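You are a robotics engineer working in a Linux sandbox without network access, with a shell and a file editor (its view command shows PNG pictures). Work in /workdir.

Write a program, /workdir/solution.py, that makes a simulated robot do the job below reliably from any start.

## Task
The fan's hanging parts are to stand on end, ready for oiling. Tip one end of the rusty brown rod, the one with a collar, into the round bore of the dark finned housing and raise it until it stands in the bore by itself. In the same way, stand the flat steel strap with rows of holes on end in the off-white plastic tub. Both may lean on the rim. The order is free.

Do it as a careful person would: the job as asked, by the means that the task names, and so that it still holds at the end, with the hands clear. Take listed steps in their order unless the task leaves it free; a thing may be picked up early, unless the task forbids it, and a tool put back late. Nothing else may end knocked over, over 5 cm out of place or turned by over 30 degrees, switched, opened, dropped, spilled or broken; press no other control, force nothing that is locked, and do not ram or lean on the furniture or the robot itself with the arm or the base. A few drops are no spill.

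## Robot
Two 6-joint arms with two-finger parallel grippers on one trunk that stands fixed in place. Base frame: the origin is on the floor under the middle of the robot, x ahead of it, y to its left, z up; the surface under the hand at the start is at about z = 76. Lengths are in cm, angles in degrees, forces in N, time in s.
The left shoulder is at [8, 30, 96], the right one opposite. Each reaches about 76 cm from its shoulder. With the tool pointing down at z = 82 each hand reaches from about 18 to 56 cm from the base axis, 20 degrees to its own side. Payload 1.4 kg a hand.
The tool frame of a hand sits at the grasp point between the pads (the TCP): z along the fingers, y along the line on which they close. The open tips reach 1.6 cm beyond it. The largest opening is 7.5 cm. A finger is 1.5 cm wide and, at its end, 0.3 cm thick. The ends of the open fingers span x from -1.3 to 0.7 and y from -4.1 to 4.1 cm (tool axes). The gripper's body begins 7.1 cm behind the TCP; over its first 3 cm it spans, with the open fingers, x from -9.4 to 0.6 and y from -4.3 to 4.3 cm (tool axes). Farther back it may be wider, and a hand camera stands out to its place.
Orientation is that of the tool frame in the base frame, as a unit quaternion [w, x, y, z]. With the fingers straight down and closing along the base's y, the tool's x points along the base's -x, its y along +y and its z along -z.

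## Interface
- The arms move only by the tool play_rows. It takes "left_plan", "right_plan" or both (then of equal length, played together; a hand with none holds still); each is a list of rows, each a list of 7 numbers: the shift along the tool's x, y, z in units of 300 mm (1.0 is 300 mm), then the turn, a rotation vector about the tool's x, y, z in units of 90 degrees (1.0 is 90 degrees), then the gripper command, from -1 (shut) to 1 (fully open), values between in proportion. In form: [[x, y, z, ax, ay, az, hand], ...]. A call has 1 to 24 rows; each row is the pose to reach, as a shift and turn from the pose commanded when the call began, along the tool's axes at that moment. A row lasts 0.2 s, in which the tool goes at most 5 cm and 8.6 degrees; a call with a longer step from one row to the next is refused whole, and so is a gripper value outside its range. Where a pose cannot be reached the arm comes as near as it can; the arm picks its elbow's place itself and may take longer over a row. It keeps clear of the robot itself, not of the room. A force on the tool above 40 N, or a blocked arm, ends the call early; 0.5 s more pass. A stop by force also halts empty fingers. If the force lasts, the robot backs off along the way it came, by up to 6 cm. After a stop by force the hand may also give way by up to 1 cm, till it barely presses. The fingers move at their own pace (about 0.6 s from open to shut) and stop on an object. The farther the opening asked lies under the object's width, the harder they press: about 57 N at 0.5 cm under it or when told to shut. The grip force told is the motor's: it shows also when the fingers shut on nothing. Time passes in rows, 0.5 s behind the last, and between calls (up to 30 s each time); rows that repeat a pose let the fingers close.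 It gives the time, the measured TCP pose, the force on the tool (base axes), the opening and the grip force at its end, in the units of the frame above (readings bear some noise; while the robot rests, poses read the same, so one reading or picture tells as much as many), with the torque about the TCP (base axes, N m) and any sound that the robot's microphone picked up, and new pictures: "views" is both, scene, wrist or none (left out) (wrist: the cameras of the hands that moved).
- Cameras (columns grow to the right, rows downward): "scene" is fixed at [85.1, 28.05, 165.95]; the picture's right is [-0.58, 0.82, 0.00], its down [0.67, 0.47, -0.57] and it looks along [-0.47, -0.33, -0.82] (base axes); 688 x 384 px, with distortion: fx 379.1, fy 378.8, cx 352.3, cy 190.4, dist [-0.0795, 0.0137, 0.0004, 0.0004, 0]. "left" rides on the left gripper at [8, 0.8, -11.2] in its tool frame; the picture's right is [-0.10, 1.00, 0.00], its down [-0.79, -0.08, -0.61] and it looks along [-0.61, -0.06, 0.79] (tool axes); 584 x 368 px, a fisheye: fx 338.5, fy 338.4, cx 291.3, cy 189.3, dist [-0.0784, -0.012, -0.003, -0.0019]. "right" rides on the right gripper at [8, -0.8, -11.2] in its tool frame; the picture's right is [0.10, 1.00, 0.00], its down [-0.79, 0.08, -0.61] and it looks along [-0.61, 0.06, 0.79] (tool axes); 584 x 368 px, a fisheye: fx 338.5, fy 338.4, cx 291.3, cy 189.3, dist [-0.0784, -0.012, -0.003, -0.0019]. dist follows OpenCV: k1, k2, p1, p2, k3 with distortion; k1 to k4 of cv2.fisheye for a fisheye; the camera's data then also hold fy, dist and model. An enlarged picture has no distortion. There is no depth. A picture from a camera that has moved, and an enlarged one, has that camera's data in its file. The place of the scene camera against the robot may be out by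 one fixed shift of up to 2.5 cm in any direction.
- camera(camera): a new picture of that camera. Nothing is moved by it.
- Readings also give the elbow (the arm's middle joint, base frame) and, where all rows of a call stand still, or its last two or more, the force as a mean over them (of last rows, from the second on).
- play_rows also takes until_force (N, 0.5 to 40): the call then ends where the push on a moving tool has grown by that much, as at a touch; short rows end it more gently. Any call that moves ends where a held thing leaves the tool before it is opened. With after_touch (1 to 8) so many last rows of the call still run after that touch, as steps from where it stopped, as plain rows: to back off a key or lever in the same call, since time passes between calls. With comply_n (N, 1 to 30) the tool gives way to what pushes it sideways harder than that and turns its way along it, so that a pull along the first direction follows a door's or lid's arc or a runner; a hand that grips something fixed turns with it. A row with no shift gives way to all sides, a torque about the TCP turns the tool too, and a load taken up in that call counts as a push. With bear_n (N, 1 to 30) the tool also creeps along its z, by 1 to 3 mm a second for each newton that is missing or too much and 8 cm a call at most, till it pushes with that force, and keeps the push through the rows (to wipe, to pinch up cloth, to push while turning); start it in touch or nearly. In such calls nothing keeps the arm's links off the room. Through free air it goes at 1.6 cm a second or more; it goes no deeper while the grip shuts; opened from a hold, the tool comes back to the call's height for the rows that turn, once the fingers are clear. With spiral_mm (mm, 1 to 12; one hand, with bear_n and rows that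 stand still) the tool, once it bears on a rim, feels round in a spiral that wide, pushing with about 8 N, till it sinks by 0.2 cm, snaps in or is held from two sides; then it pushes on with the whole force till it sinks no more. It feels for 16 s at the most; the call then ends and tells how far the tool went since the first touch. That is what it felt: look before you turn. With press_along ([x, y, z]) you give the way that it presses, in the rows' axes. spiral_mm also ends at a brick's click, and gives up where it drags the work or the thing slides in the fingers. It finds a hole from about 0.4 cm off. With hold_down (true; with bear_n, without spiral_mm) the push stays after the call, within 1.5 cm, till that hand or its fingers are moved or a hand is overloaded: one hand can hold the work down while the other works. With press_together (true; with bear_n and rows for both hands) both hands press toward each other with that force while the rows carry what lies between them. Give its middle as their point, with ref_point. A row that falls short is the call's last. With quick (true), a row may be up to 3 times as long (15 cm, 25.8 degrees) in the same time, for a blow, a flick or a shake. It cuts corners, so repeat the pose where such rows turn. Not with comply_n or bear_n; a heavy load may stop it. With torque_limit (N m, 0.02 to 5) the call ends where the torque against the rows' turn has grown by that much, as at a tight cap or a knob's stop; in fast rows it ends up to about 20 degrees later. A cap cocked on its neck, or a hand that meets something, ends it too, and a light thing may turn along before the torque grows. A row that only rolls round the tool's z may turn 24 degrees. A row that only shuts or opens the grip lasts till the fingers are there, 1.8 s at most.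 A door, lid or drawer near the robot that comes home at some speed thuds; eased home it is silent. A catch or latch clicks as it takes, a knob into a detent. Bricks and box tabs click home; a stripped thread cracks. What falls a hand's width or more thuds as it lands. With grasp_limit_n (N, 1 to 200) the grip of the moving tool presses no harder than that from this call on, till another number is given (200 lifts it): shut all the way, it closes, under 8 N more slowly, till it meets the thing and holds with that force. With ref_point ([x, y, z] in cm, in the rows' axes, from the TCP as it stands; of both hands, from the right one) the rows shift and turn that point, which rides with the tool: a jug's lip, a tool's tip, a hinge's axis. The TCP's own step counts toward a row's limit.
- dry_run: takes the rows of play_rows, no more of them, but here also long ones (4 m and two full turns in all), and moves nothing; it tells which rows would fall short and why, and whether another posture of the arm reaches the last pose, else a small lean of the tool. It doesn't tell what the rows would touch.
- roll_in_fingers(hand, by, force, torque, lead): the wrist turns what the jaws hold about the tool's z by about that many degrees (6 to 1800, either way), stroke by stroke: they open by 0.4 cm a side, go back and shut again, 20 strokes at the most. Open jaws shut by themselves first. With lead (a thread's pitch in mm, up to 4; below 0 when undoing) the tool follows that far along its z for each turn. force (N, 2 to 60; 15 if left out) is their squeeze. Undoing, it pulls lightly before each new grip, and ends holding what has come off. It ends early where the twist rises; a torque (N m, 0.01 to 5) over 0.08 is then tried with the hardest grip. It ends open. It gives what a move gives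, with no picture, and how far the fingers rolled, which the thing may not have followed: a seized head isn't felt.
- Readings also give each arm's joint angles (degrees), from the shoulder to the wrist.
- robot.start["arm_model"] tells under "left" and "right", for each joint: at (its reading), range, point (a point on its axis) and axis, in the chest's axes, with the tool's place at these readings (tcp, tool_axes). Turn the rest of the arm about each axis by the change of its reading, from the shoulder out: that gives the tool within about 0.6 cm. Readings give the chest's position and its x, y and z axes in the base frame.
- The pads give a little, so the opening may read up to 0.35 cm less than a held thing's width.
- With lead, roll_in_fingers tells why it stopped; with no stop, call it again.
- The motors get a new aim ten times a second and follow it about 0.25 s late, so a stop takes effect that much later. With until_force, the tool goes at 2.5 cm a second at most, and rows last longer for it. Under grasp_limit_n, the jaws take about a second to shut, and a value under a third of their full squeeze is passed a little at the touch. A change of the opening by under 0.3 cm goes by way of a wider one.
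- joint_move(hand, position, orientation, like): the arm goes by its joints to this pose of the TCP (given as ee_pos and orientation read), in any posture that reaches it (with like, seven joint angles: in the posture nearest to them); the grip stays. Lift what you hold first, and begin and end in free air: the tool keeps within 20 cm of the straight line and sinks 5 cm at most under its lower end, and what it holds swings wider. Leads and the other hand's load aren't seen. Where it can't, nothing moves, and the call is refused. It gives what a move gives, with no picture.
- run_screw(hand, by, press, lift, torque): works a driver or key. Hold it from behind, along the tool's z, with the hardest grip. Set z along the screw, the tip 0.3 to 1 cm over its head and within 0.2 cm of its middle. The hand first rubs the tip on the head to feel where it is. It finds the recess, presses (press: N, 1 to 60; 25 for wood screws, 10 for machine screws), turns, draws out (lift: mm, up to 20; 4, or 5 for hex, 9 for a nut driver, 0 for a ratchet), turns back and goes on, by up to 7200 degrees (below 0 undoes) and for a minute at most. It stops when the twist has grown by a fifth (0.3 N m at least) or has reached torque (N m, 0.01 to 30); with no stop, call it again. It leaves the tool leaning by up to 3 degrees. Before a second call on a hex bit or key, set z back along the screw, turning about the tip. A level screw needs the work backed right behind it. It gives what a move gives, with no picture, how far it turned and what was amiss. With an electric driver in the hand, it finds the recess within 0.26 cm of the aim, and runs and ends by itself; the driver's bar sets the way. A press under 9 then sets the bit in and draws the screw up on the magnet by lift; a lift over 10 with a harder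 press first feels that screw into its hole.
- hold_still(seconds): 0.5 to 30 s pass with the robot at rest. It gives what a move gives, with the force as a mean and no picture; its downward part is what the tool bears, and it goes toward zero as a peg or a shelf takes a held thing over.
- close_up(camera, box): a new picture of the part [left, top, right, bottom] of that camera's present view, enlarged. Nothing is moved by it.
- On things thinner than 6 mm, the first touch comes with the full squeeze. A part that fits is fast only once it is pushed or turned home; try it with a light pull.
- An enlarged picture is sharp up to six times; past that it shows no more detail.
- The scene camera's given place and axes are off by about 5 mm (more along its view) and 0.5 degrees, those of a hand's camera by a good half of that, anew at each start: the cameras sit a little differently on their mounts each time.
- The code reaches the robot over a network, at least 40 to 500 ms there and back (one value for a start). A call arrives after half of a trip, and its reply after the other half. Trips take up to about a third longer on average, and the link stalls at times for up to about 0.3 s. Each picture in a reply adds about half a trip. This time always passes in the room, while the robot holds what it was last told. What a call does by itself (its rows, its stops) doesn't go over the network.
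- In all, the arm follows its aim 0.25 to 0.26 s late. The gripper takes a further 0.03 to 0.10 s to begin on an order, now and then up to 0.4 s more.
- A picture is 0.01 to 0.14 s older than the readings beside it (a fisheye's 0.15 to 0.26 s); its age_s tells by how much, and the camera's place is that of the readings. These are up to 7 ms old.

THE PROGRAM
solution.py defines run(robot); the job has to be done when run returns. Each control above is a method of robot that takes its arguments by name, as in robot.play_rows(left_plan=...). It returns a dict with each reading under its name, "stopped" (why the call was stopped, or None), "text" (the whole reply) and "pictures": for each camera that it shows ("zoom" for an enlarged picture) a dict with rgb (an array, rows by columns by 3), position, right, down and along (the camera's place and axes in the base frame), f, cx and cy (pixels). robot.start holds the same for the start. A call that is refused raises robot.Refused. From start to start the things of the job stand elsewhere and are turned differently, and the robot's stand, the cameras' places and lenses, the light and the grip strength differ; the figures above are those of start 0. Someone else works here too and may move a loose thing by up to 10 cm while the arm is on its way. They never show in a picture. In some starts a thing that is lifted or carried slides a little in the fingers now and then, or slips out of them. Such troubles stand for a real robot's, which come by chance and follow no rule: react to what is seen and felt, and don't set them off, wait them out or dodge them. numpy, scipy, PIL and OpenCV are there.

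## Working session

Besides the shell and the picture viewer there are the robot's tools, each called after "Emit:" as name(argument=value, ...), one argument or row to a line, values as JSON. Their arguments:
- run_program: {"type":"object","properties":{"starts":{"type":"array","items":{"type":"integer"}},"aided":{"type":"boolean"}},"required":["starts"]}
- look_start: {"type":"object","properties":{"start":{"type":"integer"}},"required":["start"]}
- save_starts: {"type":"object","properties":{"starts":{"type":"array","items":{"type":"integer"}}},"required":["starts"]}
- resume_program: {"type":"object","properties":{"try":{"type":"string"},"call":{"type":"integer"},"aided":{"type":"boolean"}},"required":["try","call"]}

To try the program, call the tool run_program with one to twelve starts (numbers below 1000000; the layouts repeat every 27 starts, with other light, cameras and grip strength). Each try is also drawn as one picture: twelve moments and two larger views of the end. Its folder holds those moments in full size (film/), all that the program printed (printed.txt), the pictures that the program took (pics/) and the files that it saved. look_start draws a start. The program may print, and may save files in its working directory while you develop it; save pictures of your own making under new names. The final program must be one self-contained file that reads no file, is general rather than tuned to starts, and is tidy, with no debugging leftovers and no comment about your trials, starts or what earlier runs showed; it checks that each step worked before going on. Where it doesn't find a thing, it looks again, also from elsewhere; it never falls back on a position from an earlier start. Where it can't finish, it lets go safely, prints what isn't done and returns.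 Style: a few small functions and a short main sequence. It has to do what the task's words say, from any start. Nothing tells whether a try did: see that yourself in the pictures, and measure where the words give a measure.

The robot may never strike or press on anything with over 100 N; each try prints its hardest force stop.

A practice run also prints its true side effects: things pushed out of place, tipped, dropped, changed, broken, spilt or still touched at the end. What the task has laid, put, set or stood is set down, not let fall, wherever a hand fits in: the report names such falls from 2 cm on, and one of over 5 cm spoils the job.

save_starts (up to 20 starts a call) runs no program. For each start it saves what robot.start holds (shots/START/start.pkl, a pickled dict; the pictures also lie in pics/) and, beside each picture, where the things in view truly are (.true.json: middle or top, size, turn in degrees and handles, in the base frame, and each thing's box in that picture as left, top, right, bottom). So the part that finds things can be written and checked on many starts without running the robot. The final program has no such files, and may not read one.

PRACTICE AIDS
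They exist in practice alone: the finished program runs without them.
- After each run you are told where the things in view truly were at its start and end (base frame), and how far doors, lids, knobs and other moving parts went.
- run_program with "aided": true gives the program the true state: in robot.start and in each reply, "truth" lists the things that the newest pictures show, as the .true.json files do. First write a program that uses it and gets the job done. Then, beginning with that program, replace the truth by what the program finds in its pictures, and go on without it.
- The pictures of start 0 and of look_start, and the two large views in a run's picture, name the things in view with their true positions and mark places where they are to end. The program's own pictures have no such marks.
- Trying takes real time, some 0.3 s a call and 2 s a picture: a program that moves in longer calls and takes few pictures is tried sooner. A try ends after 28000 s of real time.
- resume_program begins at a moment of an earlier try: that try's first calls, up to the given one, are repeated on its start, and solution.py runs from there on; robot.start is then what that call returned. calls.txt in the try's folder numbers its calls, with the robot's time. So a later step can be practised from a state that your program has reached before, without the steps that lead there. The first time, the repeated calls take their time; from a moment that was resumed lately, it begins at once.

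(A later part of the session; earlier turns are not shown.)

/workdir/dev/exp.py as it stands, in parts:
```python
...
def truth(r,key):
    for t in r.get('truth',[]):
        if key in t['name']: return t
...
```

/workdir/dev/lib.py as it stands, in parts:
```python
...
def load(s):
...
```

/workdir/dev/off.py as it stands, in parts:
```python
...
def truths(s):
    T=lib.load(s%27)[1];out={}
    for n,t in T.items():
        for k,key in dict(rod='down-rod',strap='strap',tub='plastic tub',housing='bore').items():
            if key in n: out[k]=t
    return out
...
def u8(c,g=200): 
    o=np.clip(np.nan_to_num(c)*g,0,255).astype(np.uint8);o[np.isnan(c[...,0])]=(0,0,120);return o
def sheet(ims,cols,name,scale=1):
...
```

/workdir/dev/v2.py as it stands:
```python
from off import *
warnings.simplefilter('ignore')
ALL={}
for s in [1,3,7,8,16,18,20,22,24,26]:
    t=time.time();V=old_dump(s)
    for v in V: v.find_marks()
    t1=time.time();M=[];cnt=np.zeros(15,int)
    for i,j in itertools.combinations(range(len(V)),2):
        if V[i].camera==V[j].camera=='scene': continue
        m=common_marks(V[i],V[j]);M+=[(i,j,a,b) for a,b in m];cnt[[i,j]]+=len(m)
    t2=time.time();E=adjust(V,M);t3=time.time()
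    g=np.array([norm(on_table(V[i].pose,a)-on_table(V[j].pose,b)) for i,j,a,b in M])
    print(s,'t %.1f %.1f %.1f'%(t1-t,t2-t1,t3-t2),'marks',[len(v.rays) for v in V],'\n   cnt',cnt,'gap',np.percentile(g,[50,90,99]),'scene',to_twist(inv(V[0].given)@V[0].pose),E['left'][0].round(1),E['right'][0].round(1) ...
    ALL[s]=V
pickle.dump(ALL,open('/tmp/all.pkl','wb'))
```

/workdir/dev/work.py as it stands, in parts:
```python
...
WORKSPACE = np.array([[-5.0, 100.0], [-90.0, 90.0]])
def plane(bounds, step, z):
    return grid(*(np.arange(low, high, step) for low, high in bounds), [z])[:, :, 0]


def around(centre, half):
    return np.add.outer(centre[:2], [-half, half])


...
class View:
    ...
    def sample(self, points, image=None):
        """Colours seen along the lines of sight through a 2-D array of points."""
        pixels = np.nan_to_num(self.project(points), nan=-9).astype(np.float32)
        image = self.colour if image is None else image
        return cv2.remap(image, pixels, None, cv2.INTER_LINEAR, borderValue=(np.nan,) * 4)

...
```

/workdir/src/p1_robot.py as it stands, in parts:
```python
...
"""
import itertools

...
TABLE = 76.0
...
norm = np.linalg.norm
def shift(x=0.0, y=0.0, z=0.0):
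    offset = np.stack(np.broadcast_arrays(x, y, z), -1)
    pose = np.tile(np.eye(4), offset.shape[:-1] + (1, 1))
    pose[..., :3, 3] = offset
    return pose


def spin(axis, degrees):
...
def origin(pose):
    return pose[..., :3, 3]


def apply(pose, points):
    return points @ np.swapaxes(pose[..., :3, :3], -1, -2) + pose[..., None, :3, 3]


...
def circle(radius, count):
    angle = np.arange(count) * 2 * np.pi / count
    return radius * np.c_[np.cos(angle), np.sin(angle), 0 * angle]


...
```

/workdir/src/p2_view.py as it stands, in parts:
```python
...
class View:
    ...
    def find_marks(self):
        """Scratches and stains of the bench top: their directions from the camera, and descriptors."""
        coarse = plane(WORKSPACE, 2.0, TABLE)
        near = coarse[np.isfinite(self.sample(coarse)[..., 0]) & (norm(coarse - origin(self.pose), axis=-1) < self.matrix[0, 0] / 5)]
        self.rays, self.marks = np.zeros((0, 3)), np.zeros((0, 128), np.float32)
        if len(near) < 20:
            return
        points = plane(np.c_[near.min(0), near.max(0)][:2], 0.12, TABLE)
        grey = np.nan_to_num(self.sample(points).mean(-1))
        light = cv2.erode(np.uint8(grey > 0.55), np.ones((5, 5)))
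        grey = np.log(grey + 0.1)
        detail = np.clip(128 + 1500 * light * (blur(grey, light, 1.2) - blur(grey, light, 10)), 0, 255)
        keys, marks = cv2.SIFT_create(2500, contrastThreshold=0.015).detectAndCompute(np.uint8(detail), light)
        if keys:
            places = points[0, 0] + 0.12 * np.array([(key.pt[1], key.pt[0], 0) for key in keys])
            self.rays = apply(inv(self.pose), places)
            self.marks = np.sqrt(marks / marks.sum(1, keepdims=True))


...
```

```bash
cd /workdir/src && sed -i 's/128 + 1500 \* light/128 + 1500.0 * light/' p2_view.py && cd /workdir/dev && python3 v2.py
```

```text
1 t 4.4 2.3 1.7 marks [0, 269, 326, 37, 1308, 911, 1114, 2463, 867, 1365, 1439, 2453, 1627, 1626, 1112] 
   cnt [  0   0  17   0 150  66   0 235  73  90 272 278 330 232  93] gap [0.06 0.16 0.29] scene [-0.43  0.98 -0.13 -0.31 -0.01  0.61] [ 0.6  0.1 -0.5 -2.2 -0.5 -0.7] [ 0.2  0.6 -0.5 -1.8  0.2  1.4]
3 t 3.8 1.8 1.5 marks [506, 1256, 850, 1112, 2321, 116, 665, 716, 0, 1047, 1438, 1677, 1585, 1048, 1247] 
   cnt [  0  30  20  21 237   0   0 197   0 126 255 243 265 226  68] gap [0.08 0.21 0.32] scene [-0.21 -0.4   1.09 -0.36  0.74  0.74] [-0.8  0.5 -0.5 -2.9  0.3 -1.2] [-0.3  1.3 -1.3  0.  -1.2  2.4]
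7 t 4.9 3.2 1.3 marks [0, 0, 63, 363, 2200, 1495, 2448, 2461, 879, 1686, 1341, 2450, 1880, 1676, 1531] 
   cnt [  0   0   0   0 194  77 135 266   0 136 217 303 317 293 162] gap [0.06 0.17 0.29] scene [ 0.76  0.61  0.65 -0.36 -0.09  0.37] [ 0.1  0.7 -0.7 -0.6 -1.3 -2.1] [ 0.4 -1.1  0.8 -0.6 -1.2 -0.8]
8 t 3.5 2.3 2.5 marks [1430, 1274, 872, 826, 2096, 866, 0, 1304, 694, 1155, 1377, 1857, 1420, 1126, 497] 
   cnt [  0  85   0   0 190  64   0 121   0 102 252 291 245 212  96] gap [0.06 0.17 0.29] scene [ 2.39  0.03  1.15  0.53 -0.55 -0.77] [ 0.3  0.4  0.8  3.5  0.3 -1.1] [ 0.9 -0.8  0.5  1.4  0.1  0.8]
16 t 3.2 2.5 2.5 marks [264, 2250, 1235, 0, 2055, 942, 0, 698, 351, 1051, 1480, 1462, 1545, 776, 1617] 
   cnt [  0 177 208   0 201  56   0  27   0 145 275 335 276 269  25] gap [0.07 0.19 0.3 ] scene [-0.5   0.77 -0.49 -0.34 -0.03 -0.48] [ 0.2 -0.7  0.2  0.2  1.5  2. ] [ 0.4 -0.4  0.8 -0.2 -1.6  0.6]
18 t 3.4 2.5 1.3 marks [96, 2342, 1205, 0, 1657, 1788, 0, 710, 585, 1008, 2053, 1501, 1997, 995, 1488] 
   cnt [  0  65 201   0 184 195   0   0   0  68 340 287 354 244 128] gap [0.07 0.18 0.29] scene [-2.05  0.28  0.87  0.2   0.33  0.09] [-0.9 -0.4  0.1 -1.  -0.1 -2.4] [-0.2  1.5 -0.2  1.   0.5  1.7]
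20 t 3.2 1.6 1.5 marks [0, 42, 498, 1130, 1918, 846, 1620, 1151, 479, 1209, 1384, 1387, 1583, 459, 1015] 
   cnt [  0   0   0  51 192  59  37 131   0  19 232 253 333 198  71] gap [0.08 0.22 0.36] scene [-0.34  1.55  1.9   0.27  0.27  0.32] [-0.8 -0.6 -0.  -1.2  0.5  2.2] [-0.2  0.1 -0.1  0.8 -0.7 -0.9]
22 t 3.0 1.9 2.1 marks [105, 1149, 971, 682, 1185, 291, 771, 913, 68, 1075, 1565, 1809, 1658, 1191, 1442] 
   cnt [  0  19  38   0 216  15   0 221  23 101 277 267 264 223  90] gap [0.07 0.19 0.32] scene [-0.08  1.02  1.15  0.3   0.35 -0.37] [-1.  -0.3 -0.4  0.5  2.  -4.8] [-0.5 -0.3  0.1  1.1  1.7 -1.1]
24 t 4.1 1.9 1.5 marks [1176, 1246, 94, 2441, 2432, 1066, 0, 1391, 999, 1432, 1143, 1822, 1300, 1076, 286] 
   cnt [  0  21   0   0 237  46   0  93  40  87 221 323 207 215  42] gap [0.07 0.2  0.33] scene [-0.14  0.68 -0.12 -0.39 -0.22 -0.06] [-0.3  0.  -0.8 -0.7  1.7 -3.3] [ 1.1  0.4 -1.6 -1.4 -1.9  3.3]
26 t 3.4 2.6 1.9 marks [823, 675, 89, 1077, 1961, 395, 414, 1053, 600, 1738, 1154, 2452, 1377, 1667, 966] 
   cnt [ 43  86   0  77 230   0   0   0   0  71 178 315 247 319  94] gap [0.07 0.18 0.29] scene [ 0.96  0.47  2.11 -0.52  0.1   0.38] [ 0.1 -1.  -0.5  0.2  0.1  2. ] [-0.3 -0.5  0.2  0.2 -0.6 -2.4]
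```

```bash
cd /workdir/dev && cat > v3.py <<'E'
from off import *
warnings.simplefilter('ignore')
ALL=pickle.load(open('/tmp/all.pkl','rb'))
ims=[]
B=np.array([[0,95],[-80,80.]]);R=.2
for s in [1,8,18,20,22,26]:
    V=ALL[s];P=plane(B,R,76.6)
    S=np.array([v.sample(P) for v in V])
    g=S.mean(-1);n=np.isfinite(g).sum(0);order=np.argsort(-np.nan_to_num(g,nan=-1),0)
    pick=np.take_along_axis(order,np.maximum((n-1)//2,0)[None],0)
    F=np.take_along_axis(S,pick[...,None],0)[0]
    o=u8(F);T=truths(s)
    def px(p): return tuple(int(round(k)) for k in ((np.array(p[:2])-B[:,0])/R)[::-1])
    for k,L,a in [('rod',15.2,0),('strap',7,90)]:
        c=np.array(T[k]['centre'][:2]);a=np.radians(T[k]['yaw']+a);d=np.array([np.cos(a),np.sin(a)])
        cv2.circle(o,px(c+L*d),2,(0,255,0),-1);cv2.circle(o,px(c-L*d),2,(255,0,0),-1)
    ims.append(o)
sheet(ims,2,'a.png')
E
python3 v3.py
```

```text
(no output)
```

View /workdir/pics/a.png

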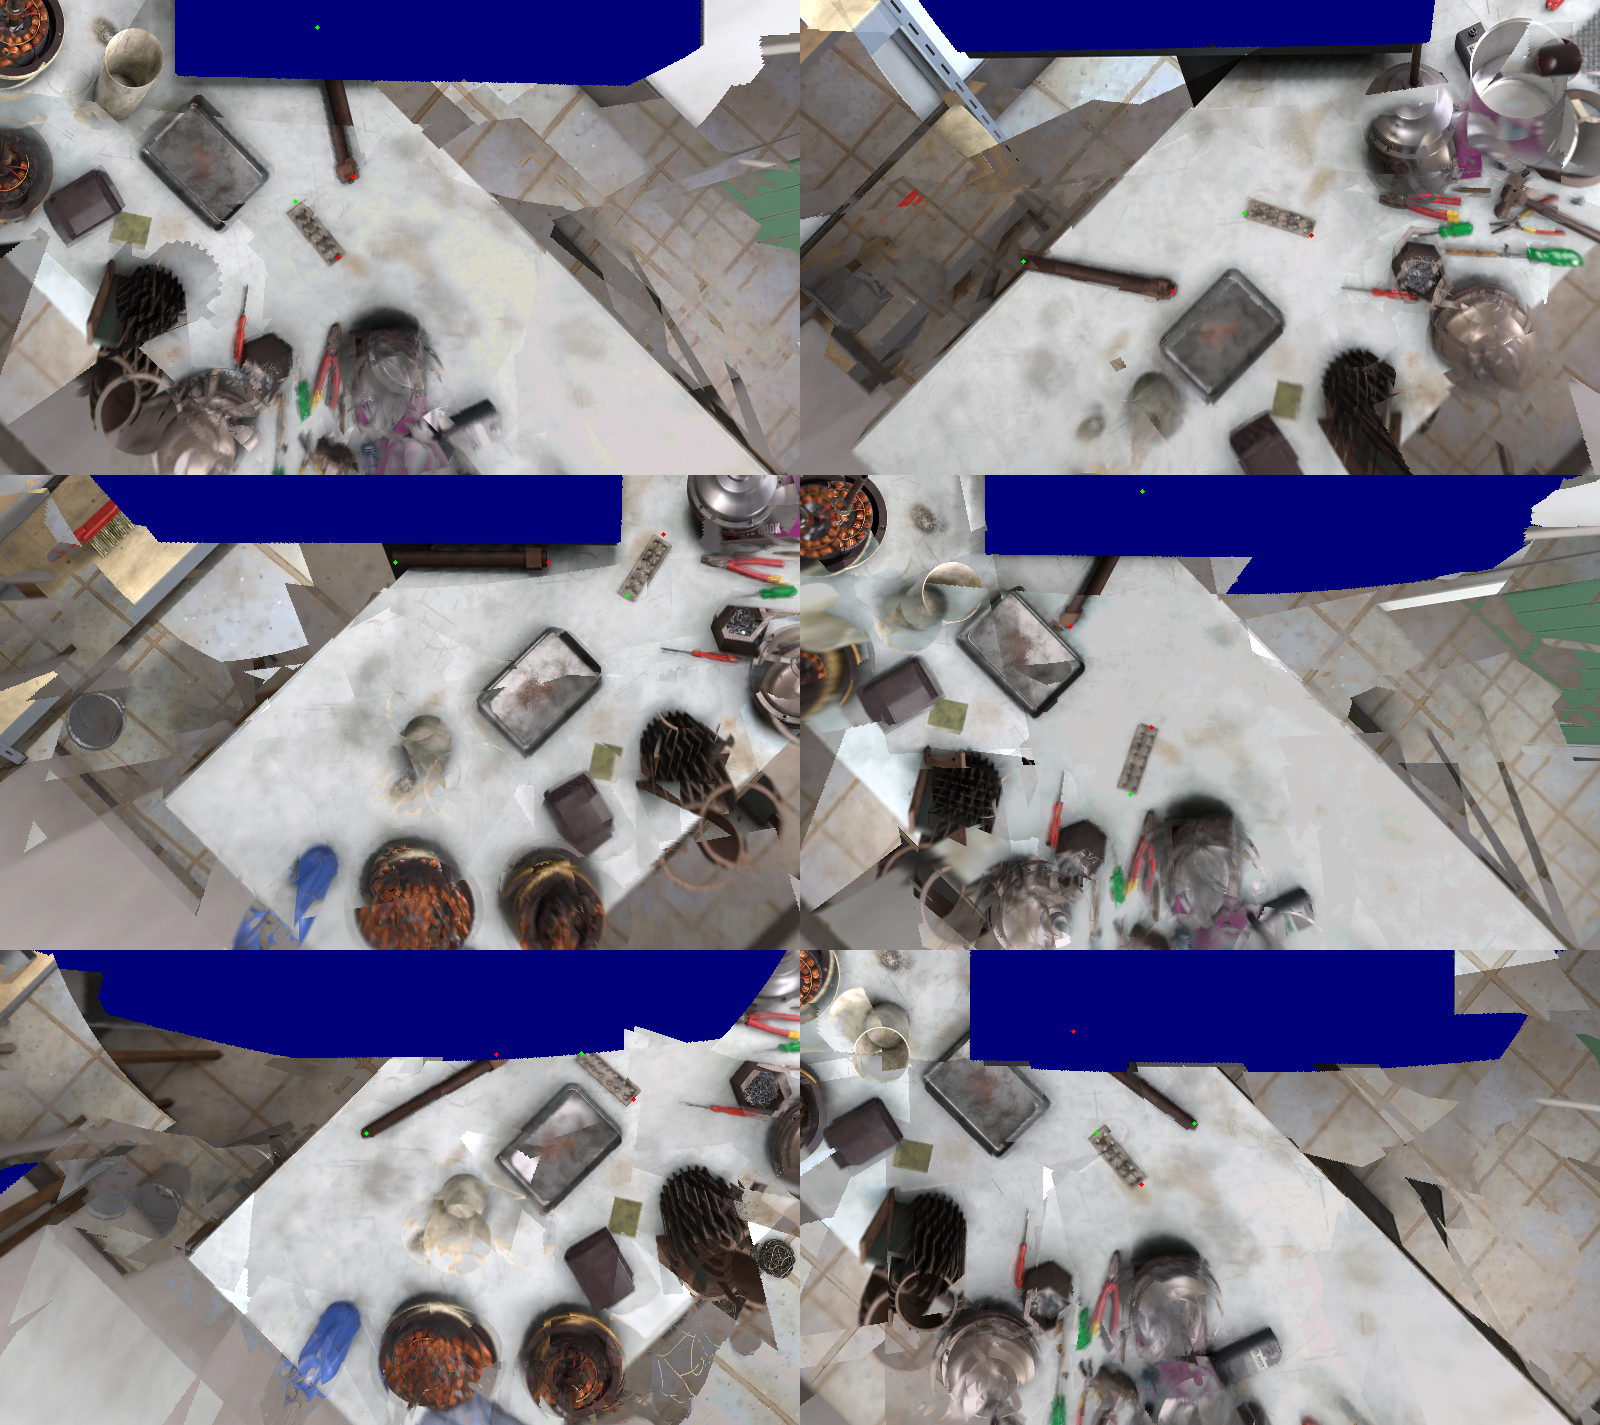

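```bash
cd /workdir/dev && cat > v4.py <<'E'
from off import *
warnings.simplefilter('ignore')
ALL=pickle.load(open('/tmp/all.pkl','rb'))
ims=[]
for s,V in ALL.items():
    t=truths(s)['strap'];F=shift(*t['centre'][:2],76.4)@spin('z',t['yaw']+90)
    P=apply(F,plane([[-9,9],[-4.5,4.5]],.08,0))
    S=[v.sample(P) for v in V];S=[x for x in S if np.isfinite(x).mean()>.7][:4]
    ims+=[u8(x) for x in S]+[u8(S[0]*0)]*(4-len(S))
sheet(ims,12,'a.png')
for k,z in [('tub',84.7),('housing',89.5)]:
  ims=[]
  for s,V in ALL.items():
    t=truths(s).get(k)
    c=t.get('centre',t.get('top')) if t else [55.5,-53.4]
    P=plane(around(np.array(c),10),.125,z)
    S=[v.sample(P) for v in V];S=[x for x in S if np.isfinite(x[40:-40,40:-40]).mean()>.7][:5]
    ims+=[u8(x,200 if k=='tub' else 330) for x in S]+[u8(P*0)]*(5-len(S))
  sheet(ims,10,k+'.png')
E
python3 v4.py
```

```text
(no output)
```

View /workdir/pics/a.png

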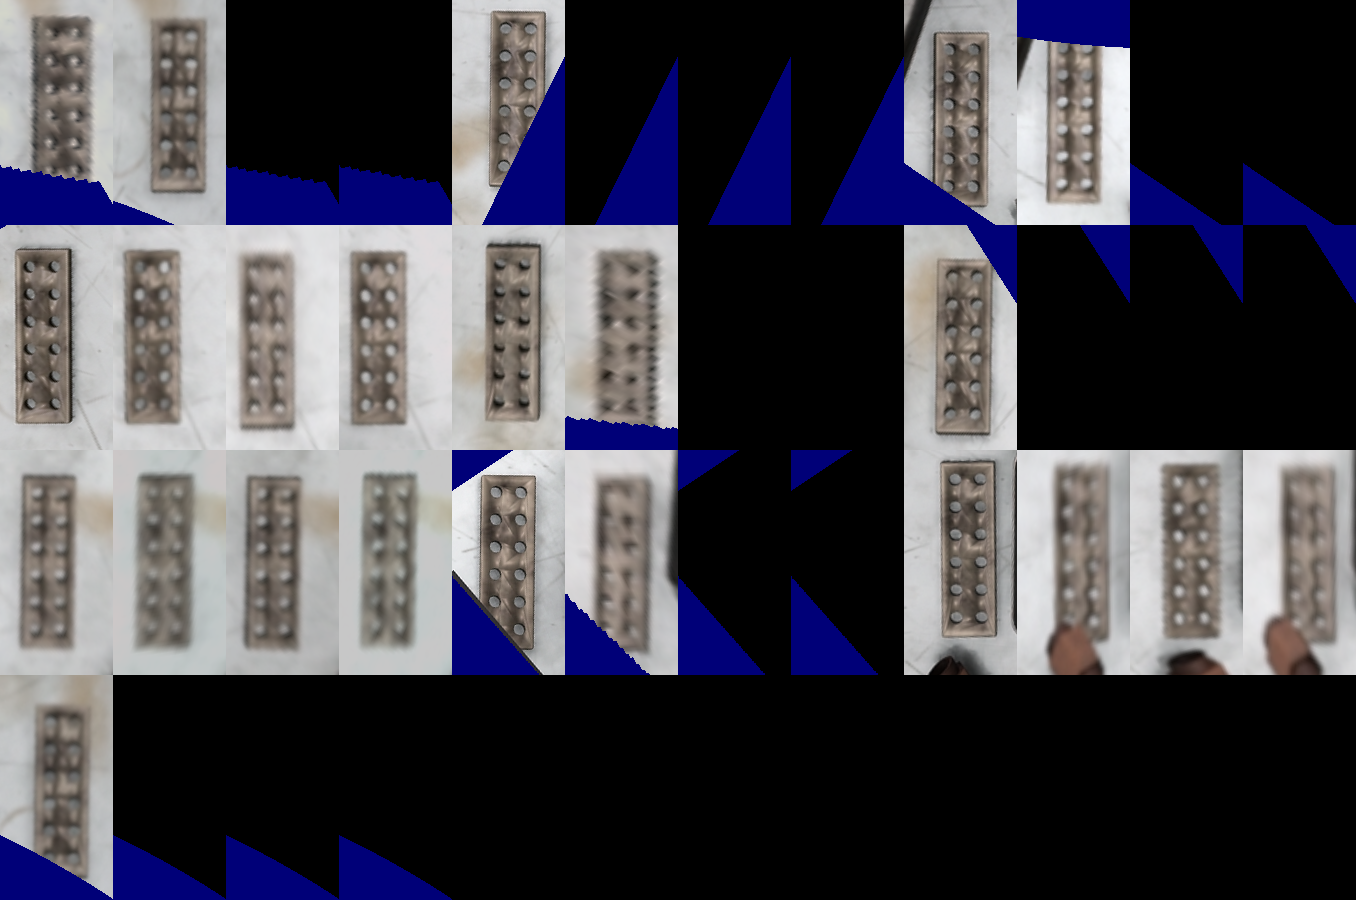

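View /workdir/pics/tub.png

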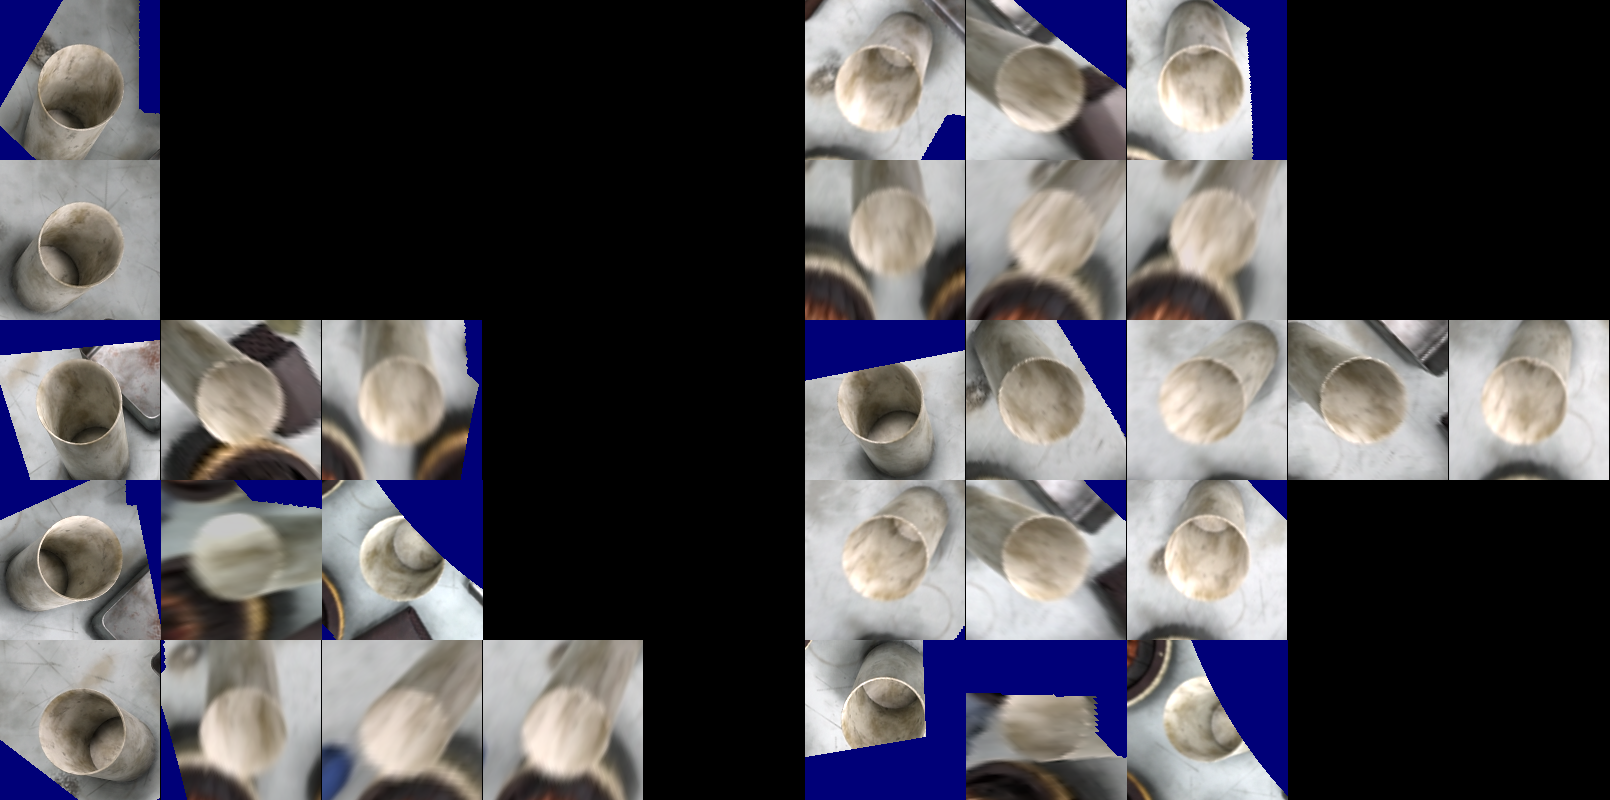

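View /workdir/pics/housing.png

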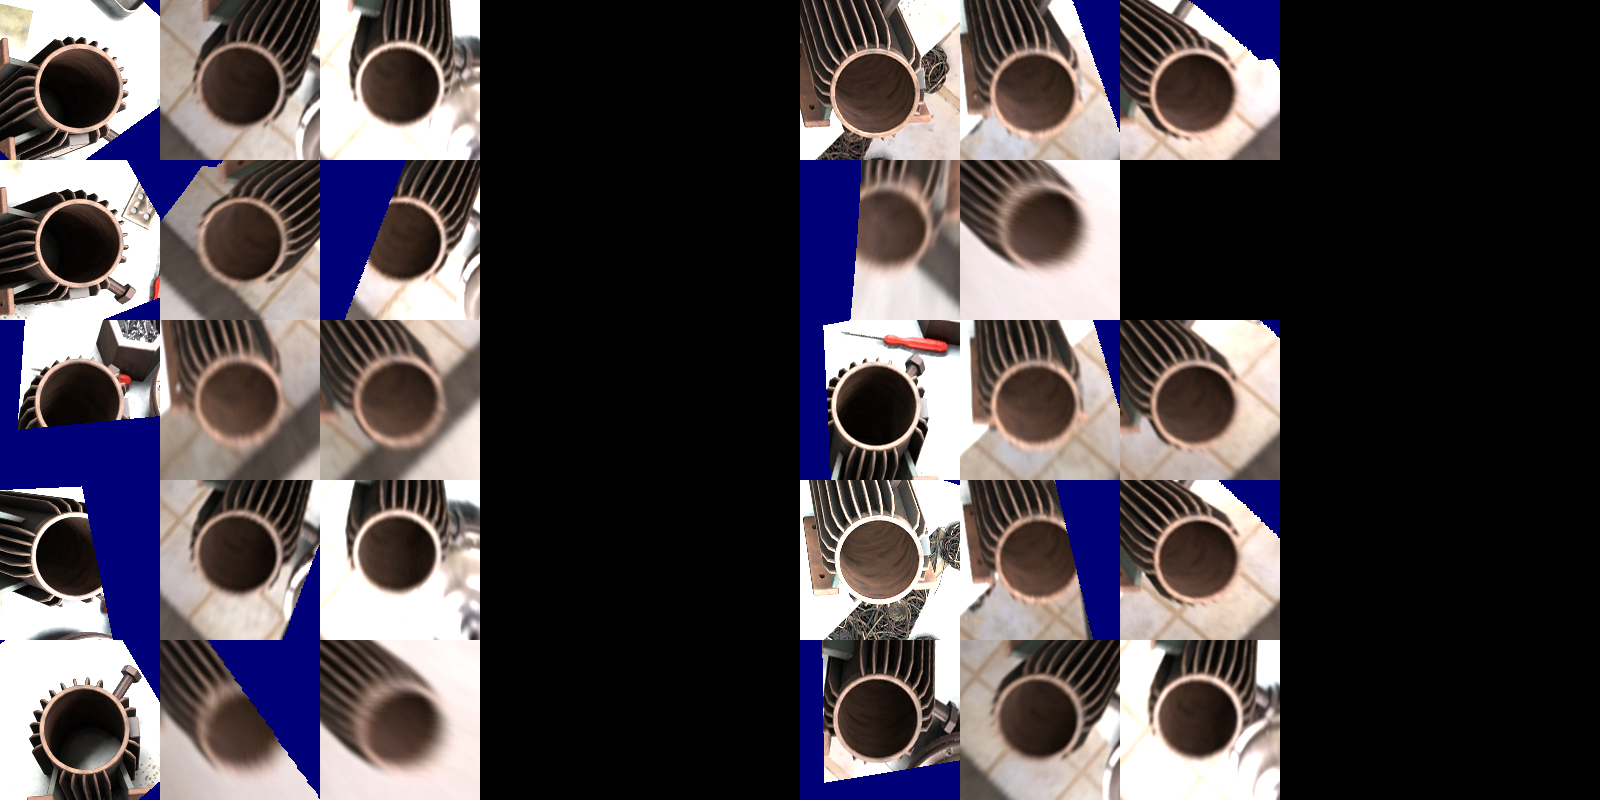

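```bash
cd /workdir/dev && cat > v5.py <<'E'
from off import *
warnings.simplefilter('ignore')
ALL=pickle.load(open('/tmp/all.pkl','rb'))
st={k:[] for k in ['rod','collar','strap','tub','housing','table']}
for s,V in ALL.items():
    T=truths(s)
    reg={}
    t=T['rod'];reg['rod']=apply(shift(*t['centre'][:2],77.3)@spin('z',t['yaw']),plane([[-8,13],[-.3,.31]],.2,0))
    reg['collar']=apply(shift(*t['centre'][:2],77.3)@spin('z',t['yaw']),plane([[-13,-11.5],[-.5,.51]],.2,0))
    t=T['strap'];reg['strap']=apply(shift(*t['centre'][:2],76.4)@spin('z',t['yaw']+90),plane([[-6,6],[-1.2,1.2]],.2,0))
    reg['tub']=plane(around(np.array(T['tub']['centre']),2.8),.2,84.7)
    if 'housing' in T: reg['housing']=plane(around(np.array(T['housing']['top']),2.5),.2,89.5)
    for k,P in reg.items():
        for v in V:
            c=v.sample(P).reshape(-1,3);ok=np.isfinite(c[:,0])
            if ok.mean()>.3:
                c=c[ok];g=c.mean(1);w=np.log((c[:,0]+.05)/(c[:,2]+.05));gr=np.log((c[:,1]+.05)/np.sqrt((c[:,0]+.05)*(c[:,2]+.05)))
                st[k].append([*np.percentile(g,[10,50,90]),*np.percentile(w,[10,50,90]),np.median(gr)])
for k,a in st.items():
    if a: print(k,len(a),'grey p10,50,90 | warm p10,50,90 | green');print(np.percentile(a,[0,10,50,90,100],axis=0))
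ims=[]
for s,V in ALL.items():
    t=truths(s)['rod'];F=shift(*t['centre'][:2],77.4)@spin('z',t['yaw'])
    P=apply(F,plane([[-18,18],[-4.5,4.5]],.1,0))
    S=[v.sample(P) for v in V];S=sorted([x for x in S if np.isfinite(x).mean()>.25],key=lambda x:np.isnan(x).mean())[:3]
    ims+=[u8(x,260) for x in S]
sheet(ims,15,'a.png')
E
python3 v5.py
```

```text
rod 34 grey p10,50,90 | warm p10,50,90 | green
[[ 0.09  0.11  0.13 -0.    0.08  0.3  -0.11]
 [ 0.11  0.15  0.2   0.03  0.23  0.33 -0.1 ]
 [ 0.18  0.23  0.28  0.31  0.36  0.4  -0.09]
 [ 0.27  0.35  0.42  0.37  0.42  0.46 -0.05]
 [ 0.33  0.44  0.69  0.39  0.45  0.49 -0.03]]
collar 22 grey p10,50,90 | warm p10,50,90 | green
[[ 0.1   0.18  0.24  0.1   0.29  0.4  -0.1 ]
 [ 0.12  0.21  0.29  0.15  0.34  0.47 -0.09]
 [ 0.23  0.3   0.39  0.37  0.47  0.53 -0.08]
 [ 0.37  0.45  0.51  0.49  0.52  0.58 -0.07]
 [ 0.44  0.46  0.53  0.56  0.57  0.62 -0.05]]
strap 38 grey p10,50,90 | warm p10,50,90 | green
[[ 0.26  0.43  0.55 -0.01  0.1   0.13 -0.01]
 [ 0.31  0.47  0.65  0.02  0.14  0.17 -0.01]
 [ 0.35  0.53  0.7   0.08  0.15  0.2  -0.  ]
 [ 0.44  0.64  0.78  0.13  0.18  0.22  0.  ]
 [ 0.49  0.7   0.88  0.14  0.19  0.24  0.02]]
tub 37 grey p10,50,90 | warm p10,50,90 | green
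[[0.21 0.35 0.46 0.08 0.13 0.18 0.  ]
 [0.26 0.41 0.59 0.11 0.15 0.21 0.01]
 [0.6  0.72 0.91 0.15 0.19 0.25 0.02]
 [0.8  0.95 1.09 0.21 0.27 0.37 0.05]
 [0.86 1.01 1.15 0.23 0.3  0.41 0.06]]
housing 31 grey p10,50,90 | warm p10,50,90 | green
[[ 0.01  0.01  0.03  0.05  0.18  0.32 -0.07]
 [ 0.01  0.02  0.04  0.15  0.25  0.38 -0.06]
 [ 0.1   0.12  0.15  0.38  0.41  0.45 -0.05]
 [ 0.14  0.18  0.24  0.42  0.46  0.49 -0.04]
 [ 0.19  0.23  0.27  0.43  0.47  0.51 -0.03]]
```

View /workdir/pics/a.png

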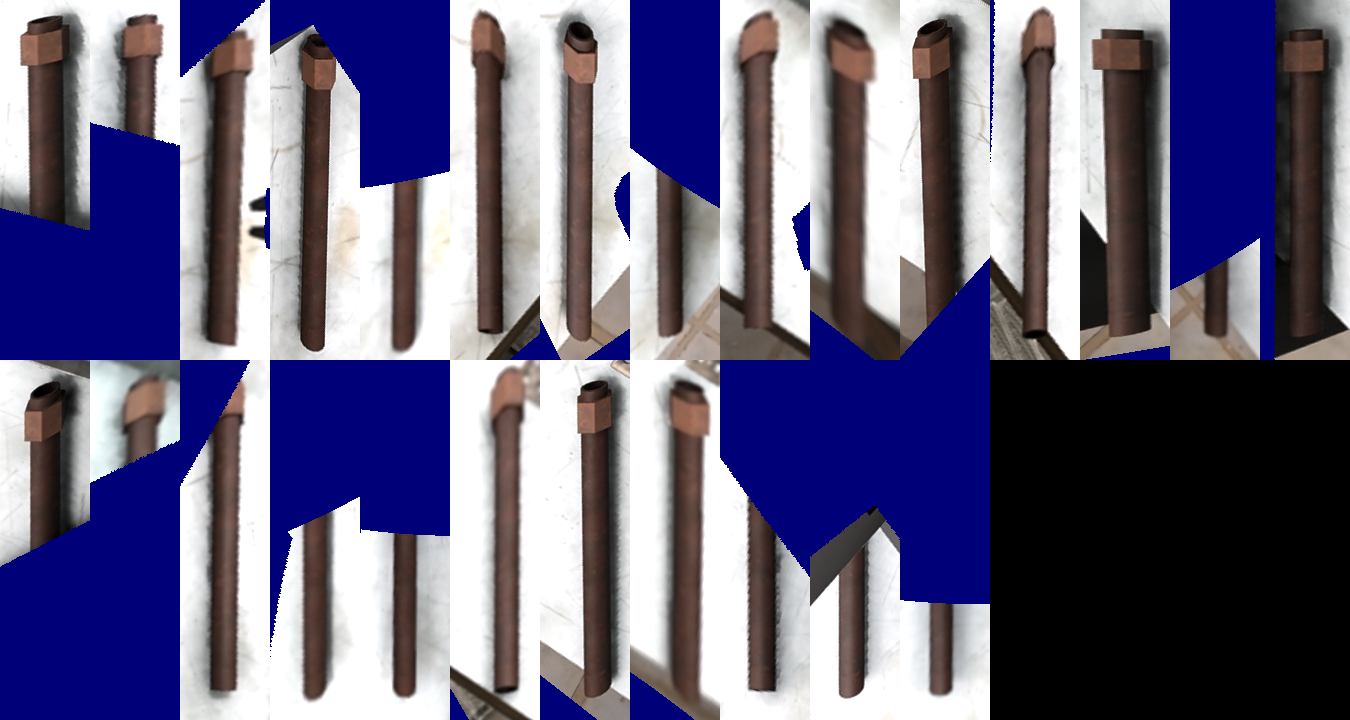

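```bash
cd /workdir; ls src dev
ls /tmp/all.pkl
```

```text
dev:
__pycache__
err0.pkl
err17.pkl
err25.pkl
exp.py
kin.py
lib.py
m1.py
m2.py
m3.py
m4.py
m5.py
m6.py
off.py
t1.py
tab2.py
v1.py
v2.py
v3.py
v4.py
v5.py
work.py

src:
p1_robot.py
p2_view.py
/tmp/all.pkl
```

```bash
cd /workdir/src && cat > p3_find.py <<'E'


# ---------------------------------------------------------------- finding things

@dataclass(frozen=True)
class Thing:
    """A thing's outline (a rounded rectangle at height z) and its ranges of lightness, warmth and redness."""
    name: str
    half_length: float
    half_width: float
    rounding: float
    z: float
    colour: tuple
    floor: float = TABLE

    def distance(self, points):
        """Signed distance from the outline, in the thing's own frame."""
        over = np.abs(points[..., :2]) - (self.half_length, self.half_width) + self.rounding
        return norm(np.maximum(over, 0), axis=-1) + np.minimum(over.max(-1), 0) - self.rounding


ROD = Thing("rod", 15.2, 1.2, 0, TABLE + 1.4, ((0.0, 0.55), (0.2, 0.8), (0.04, 0.2)))
STRAP = Thing("strap", 7.0, 2.2, 0, TABLE + 0.4, ((0.2, 0.85), (0.05, 0.3), (-0.05, 0.04)))
HOUSING = Thing("housing", 5.0, 5.0, 5.0, TABLE + 13.5, ((-1, 0.32), (0.12, 0.7), (0.0, 0.15)))
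TUB = Thing("tub", 5.2, 5.2, 5.2, TABLE + 8.7, ((0.15, 1.4), (0.08, 0.45), (-0.12, 0.015)), TABLE + 0.7)
BENCH = ((0.6, 1.6), (-0.12, 0.22), (-0.06, 0.04))
VESSEL = {ROD: HOUSING, STRAP: TUB}


def tints(colour):
    red, green, blue = np.moveaxis(np.log(colour + 0.05), -1, 0)
    return colour.mean(-1), red - blue, (red + blue) / 2 - green


def likeness(colour, ranges):
    """1 for colours well within the ranges, 0 for those well outside."""
    within = [np.minimum(tint - low, high - tint) / soft for tint, (low, high), soft in zip(tints(colour), ranges, (0.12, 0.08, 0.025))]
    return np.clip(np.min(within, 0) + 0.5, 0, 1)


def evidence(views, thing, points):
    """Over a plane of points, averaged over the views: seen at all, the thing's colour, and the lie of edges."""
    step = points[1, 0, 0] - points[0, 0, 0]
    total = np.zeros((4,) + points.shape[:2], np.float32)
    for view in views:
        sight = points - origin(view.pose)
        colour = view.sample(points)
        colour[-sight[..., 2] < 0.3 * norm(sight, axis=-1)] = np.nan
        if np.isfinite(colour).any():
            grey, warmth, _ = tints(colour)
            slopes = [np.gradient(cv2.GaussianBlur(tint, (5, 5), 0.18 / step), step) for tint in (np.log(grey + 0.1), 3 * warmth)]
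            square = np.array([(dx + 1j * dy) ** 2 for dx, dy in slopes])
            edge = square.sum(0) / (np.abs(square).sum(0) + 0.04)
            total += np.nan_to_num([np.isfinite(grey), likeness(colour, thing.colour), edge.real, edge.imag])
    return total / np.maximum(total[0], 1)


def best_fit(views, thing, bounds, step, headings, allowed=None):
    """The pose within the bounds where the outline fits best, and how well (about 1 at best)."""
    margin = step * np.ceil((thing.half_length + 2.5) / step)
    points = plane(bounds + (-margin, margin), step, thing.z)
    seen, like, edge_cos, edge_sin = evidence(views, thing, points)
    patch = plane(around(np.zeros(2), margin) + (0, step / 2), step, 0)
    inner = (slice(len(patch) // 2, -(len(patch) // 2)),) * 2
    fits = []
    for heading in headings:
        distance = thing.distance(apply(spin("z", -heading), patch))
        dx, dy = np.gradient(distance, step)
        inside, outside, rim = (k / k.sum() for k in (distance < -0.2, np.abs(distance - 1.5) < 0.7, np.exp(-(distance / 0.25) ** 2)))
        contrast = inside - (0.1 if thing.rounding else 0.5) * outside
        layers = [(seen, inside), (like, contrast), (edge_cos, rim * (dx**2 - dy**2)), (edge_sin, rim * 2 * dx * dy)]
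        shown, filled, *edges = (cv2.filter2D(image, -1, kernel)[inner] for image, kernel in layers)
        score = (filled + (sum(edges) - shown) / 2 + 0.0) / (0.25 + 0.75 * shown)
        if allowed:
            score[~allowed(points[inner])] = -1
        fits.append((score.max(), shift(*points[inner].reshape(-1, 3)[score.argmax()]) @ spin("z", heading)))
    return max(fits, key=lambda fit: fit[0])
E
sed -i 's/^import itertools$/import itertools\nfrom dataclasses import dataclass/' p1_robot.py
cd /workdir/dev && cat > v6.py <<'E'
from off import *
warnings.simplefilter('ignore')
ALL=pickle.load(open('/tmp/all.pkl','rb'))
for s,V in ALL.items():
    T=truths(s);out=f'{s:2d}'
    for th in (ROD,STRAP,HOUSING,TUB):
        t=T.get(th.name,{'top':[55.5,-53.4]});c=np.array(t.get('centre',t.get('top'))[:2]);t0=time.time()
        H=[0] if th.rounding else np.arange(0,180,4)
        B=np.array([[0,90.],[-80,80]])
        sc,P=best_fit(V,th,B,.35,H)
        sc2,P2=best_fit(V,th,B,.35,H,lambda p:norm(p[...,:2]-c,axis=-1)>th.half_length*1.2+2)
        out+=f' | {th.name} {sc:.2f} err {P[:2,3]-c} 2nd {sc2:.2f} {P2[:2,3].round(0)}'
    print(out,'%.1f'%(time.time()-t0))
E
python3 v6.py
```

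```text
 1 | rod 0.65 err [ 0.7  -0.05] 2nd 0.00 [ 3. -2.] | strap 0.73 err [ 0.75 -0.3 ] 2nd 0.51 [17. -2.] | housing 0.79 err [ 0.85 -0.  ] 2nd 0.08 [87. 24.] | tub 0.79 err [0.55 0.05] 2nd 0.35 [ 79. -52.] 1.7
 3 | rod 0.82 err [ 1.2 -0.8] 2nd 0.37 [19. 23.] | strap 0.61 err [ 1.35 -0.3 ] 2nd 0.37 [ 35. -19.] | housing 0.87 err [ 1.55 -0.75] 2nd 0.31 [ 54. -78.] | tub 0.78 err [ 1.25 -0.8 ] 2nd 0.49 [  8. -61.] 1.8
 7 | rod 0.77 err [0.6 0.4] 2nd 0.00 [  4. -28.] | strap 0.72 err [ 0.3 -0.2] 2nd 0.30 [ 6. 60.] | housing 0.74 err [0.15 0.1 ] 2nd 0.13 [ 50. -74.] | tub 0.83 err [ 0.65 -0.15] 2nd 0.18 [20. 37.] 2.0
 8 | rod 0.80 err [-0.6   0.35] 2nd 0.00 [90. 39.] | strap 0.77 err [-1.05  0.4 ] 2nd 0.27 [55. 77.] | housing 0.69 err [-1.45  0.85] 2nd 0.10 [ 23. -36.] | tub 0.73 err [-0.85  0.7 ] 2nd 0.48 [  3. -68.] 1.7
16 | rod 0.71 err [ 0.35 -0.3 ] 2nd 0.00 [ 2. 25.] | strap 0.75 err [ 0.35 -0.2 ] 2nd 0.37 [ 58. -78.] | housing 0.76 err [ 0.05 -0.05] 2nd 0.15 [ 62. -80.] | tub 0.77 err [ 0.2  -0.15] 2nd 0.42 [ 20. -38.] 1.6
18 | rod 0.85 err [ 0.1 -0.5] 2nd 0.15 [ 5. 30.] | strap 0.77 err [ 0.65 -0.2 ] 2nd 0.40 [16. -5.] | housing 0.79 err [ 0.5 -0.4] 2nd 0.06 [ 16. -22.] | tub 0.84 err [ 0.15 -0.6 ] 2nd 0.45 [ 47. -74.] 1.8
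20 | rod 0.57 err [0.1 0.4] 2nd 0.00 [ 9. 19.] | strap 0.73 err [-0.4  -0.55] 2nd 0.24 [20.  2.] | housing 0.80 err [-0.65 -0.45] 2nd 0.13 [ 13. -49.] | tub 0.69 err [-0.35 -0.1 ] 2nd 0.41 [22. 21.] 1.7
22 | rod 0.83 err [ 0.35 -0.45] 2nd 0.43 [19. 24.] | strap 0.73 err [-0.    0.05] 2nd 0.58 [ 18. -53.] | housing 0.78 err [-0.2  -0.05] 2nd 0.26 [ 54. -78.] | tub 0.83 err [-0.25  0.05] 2nd 0.43 [ 23. -19.] 1.7
24 | rod 0.83 err [ 1.1 -0.3] 2nd 0.13 [48. 80.] | strap 0.76 err [0.95 0.05] 2nd 0.29 [57. 77.] | housing 0.53 err [1.35 0.5 ] 2nd 0.15 [  8. -54.] | tub 0.73 err [1.4  0.25] 2nd 0.46 [ 19. -37.] 2.2
26 | rod 0.58 err [ 0.15 -0.2 ] 2nd 0.00 [  8. -33.] | strap 0.70 err [ 0.05 -0.35] 2nd 0.29 [27. 10.] | housing 0.85 err [-0.2  -0.35] 2nd 0.07 [ 46. -51.] | tub 0.73 err [-0.25 -0.45] 2nd 0.42 [ 7. 51.] 1.8
```

```bash
cd /workdir/dev && cat > v7.py <<'E'
from off import *
import matplotlib
E
python3 -c "import matplotlib" ; cat > v7.py <<'E'
from off import *
warnings.simplefilter('ignore')
ALL=pickle.load(open('/tmp/all.pkl','rb'))
CELL=.5
def bare(view):
    colour=cv2.GaussianBlur(view.colour,(3,3),0)
    like=np.nan_to_num(likeness(colour,BENCH))
    grey=np.log(np.nan_to_num(colour.mean(-1))+.1)
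    rough=np.abs(cv2.GaussianBlur(grey,(0,0),1)-cv2.GaussianBlur(grey,(0,0),3))
    m=np.uint8((like>.5)&(rough<.07))
    m=cv2.morphologyEx(m,cv2.MORPH_OPEN,np.ones((7,7)))
    return np.where(np.isfinite(view.colour[...,0]),m,np.nan).astype(np.float32)
ims=[]
for s in [1,8,18,20,22,26]:
    V=ALL[s];t=time.time();B=[bare(v) for v in V]
    P=plane(WORKSPACE,CELL,TABLE)
    S=np.array([v.sample(P,b) for v,b in zip(V,B)])
    votes=np.nansum(S,0);n=np.isfinite(S).sum(0)
    solid=np.ones(P.shape[:2],bool);H=np.zeros(P.shape[:2]);
    for z in np.arange(0,20):
        Q=P+(0,0,z);solid&=~np.any([v.sample(Q,b)>.5 for v,b in zip(V,B)],0);H+=solid
    o=cv2.applyColorMap(np.uint8(H*12.5),cv2.COLORMAP_JET)[...,::-1].copy();o[H==0]=255;o[(H==0)&(votes>.5*n)]=(200,255,200)
    F=np.nanmedian([v.sample(P) for v in V],0)
    ims+=[np.hstack([u8(F),o])];print(time.time()-t)
sheet(ims,1,'a.png',1.3)
E
python3 v7.py
```

```text
5.8889265060424805
4.30098819732666
3.8096539974212646
4.483800649642944
3.6614019870758057
3.6897494792938232Traceback (most recent call last):
  File "<string>", line 1, in <module>
    import matplotlib
ModuleNotFoundError: No module named 'matplotlib'
```

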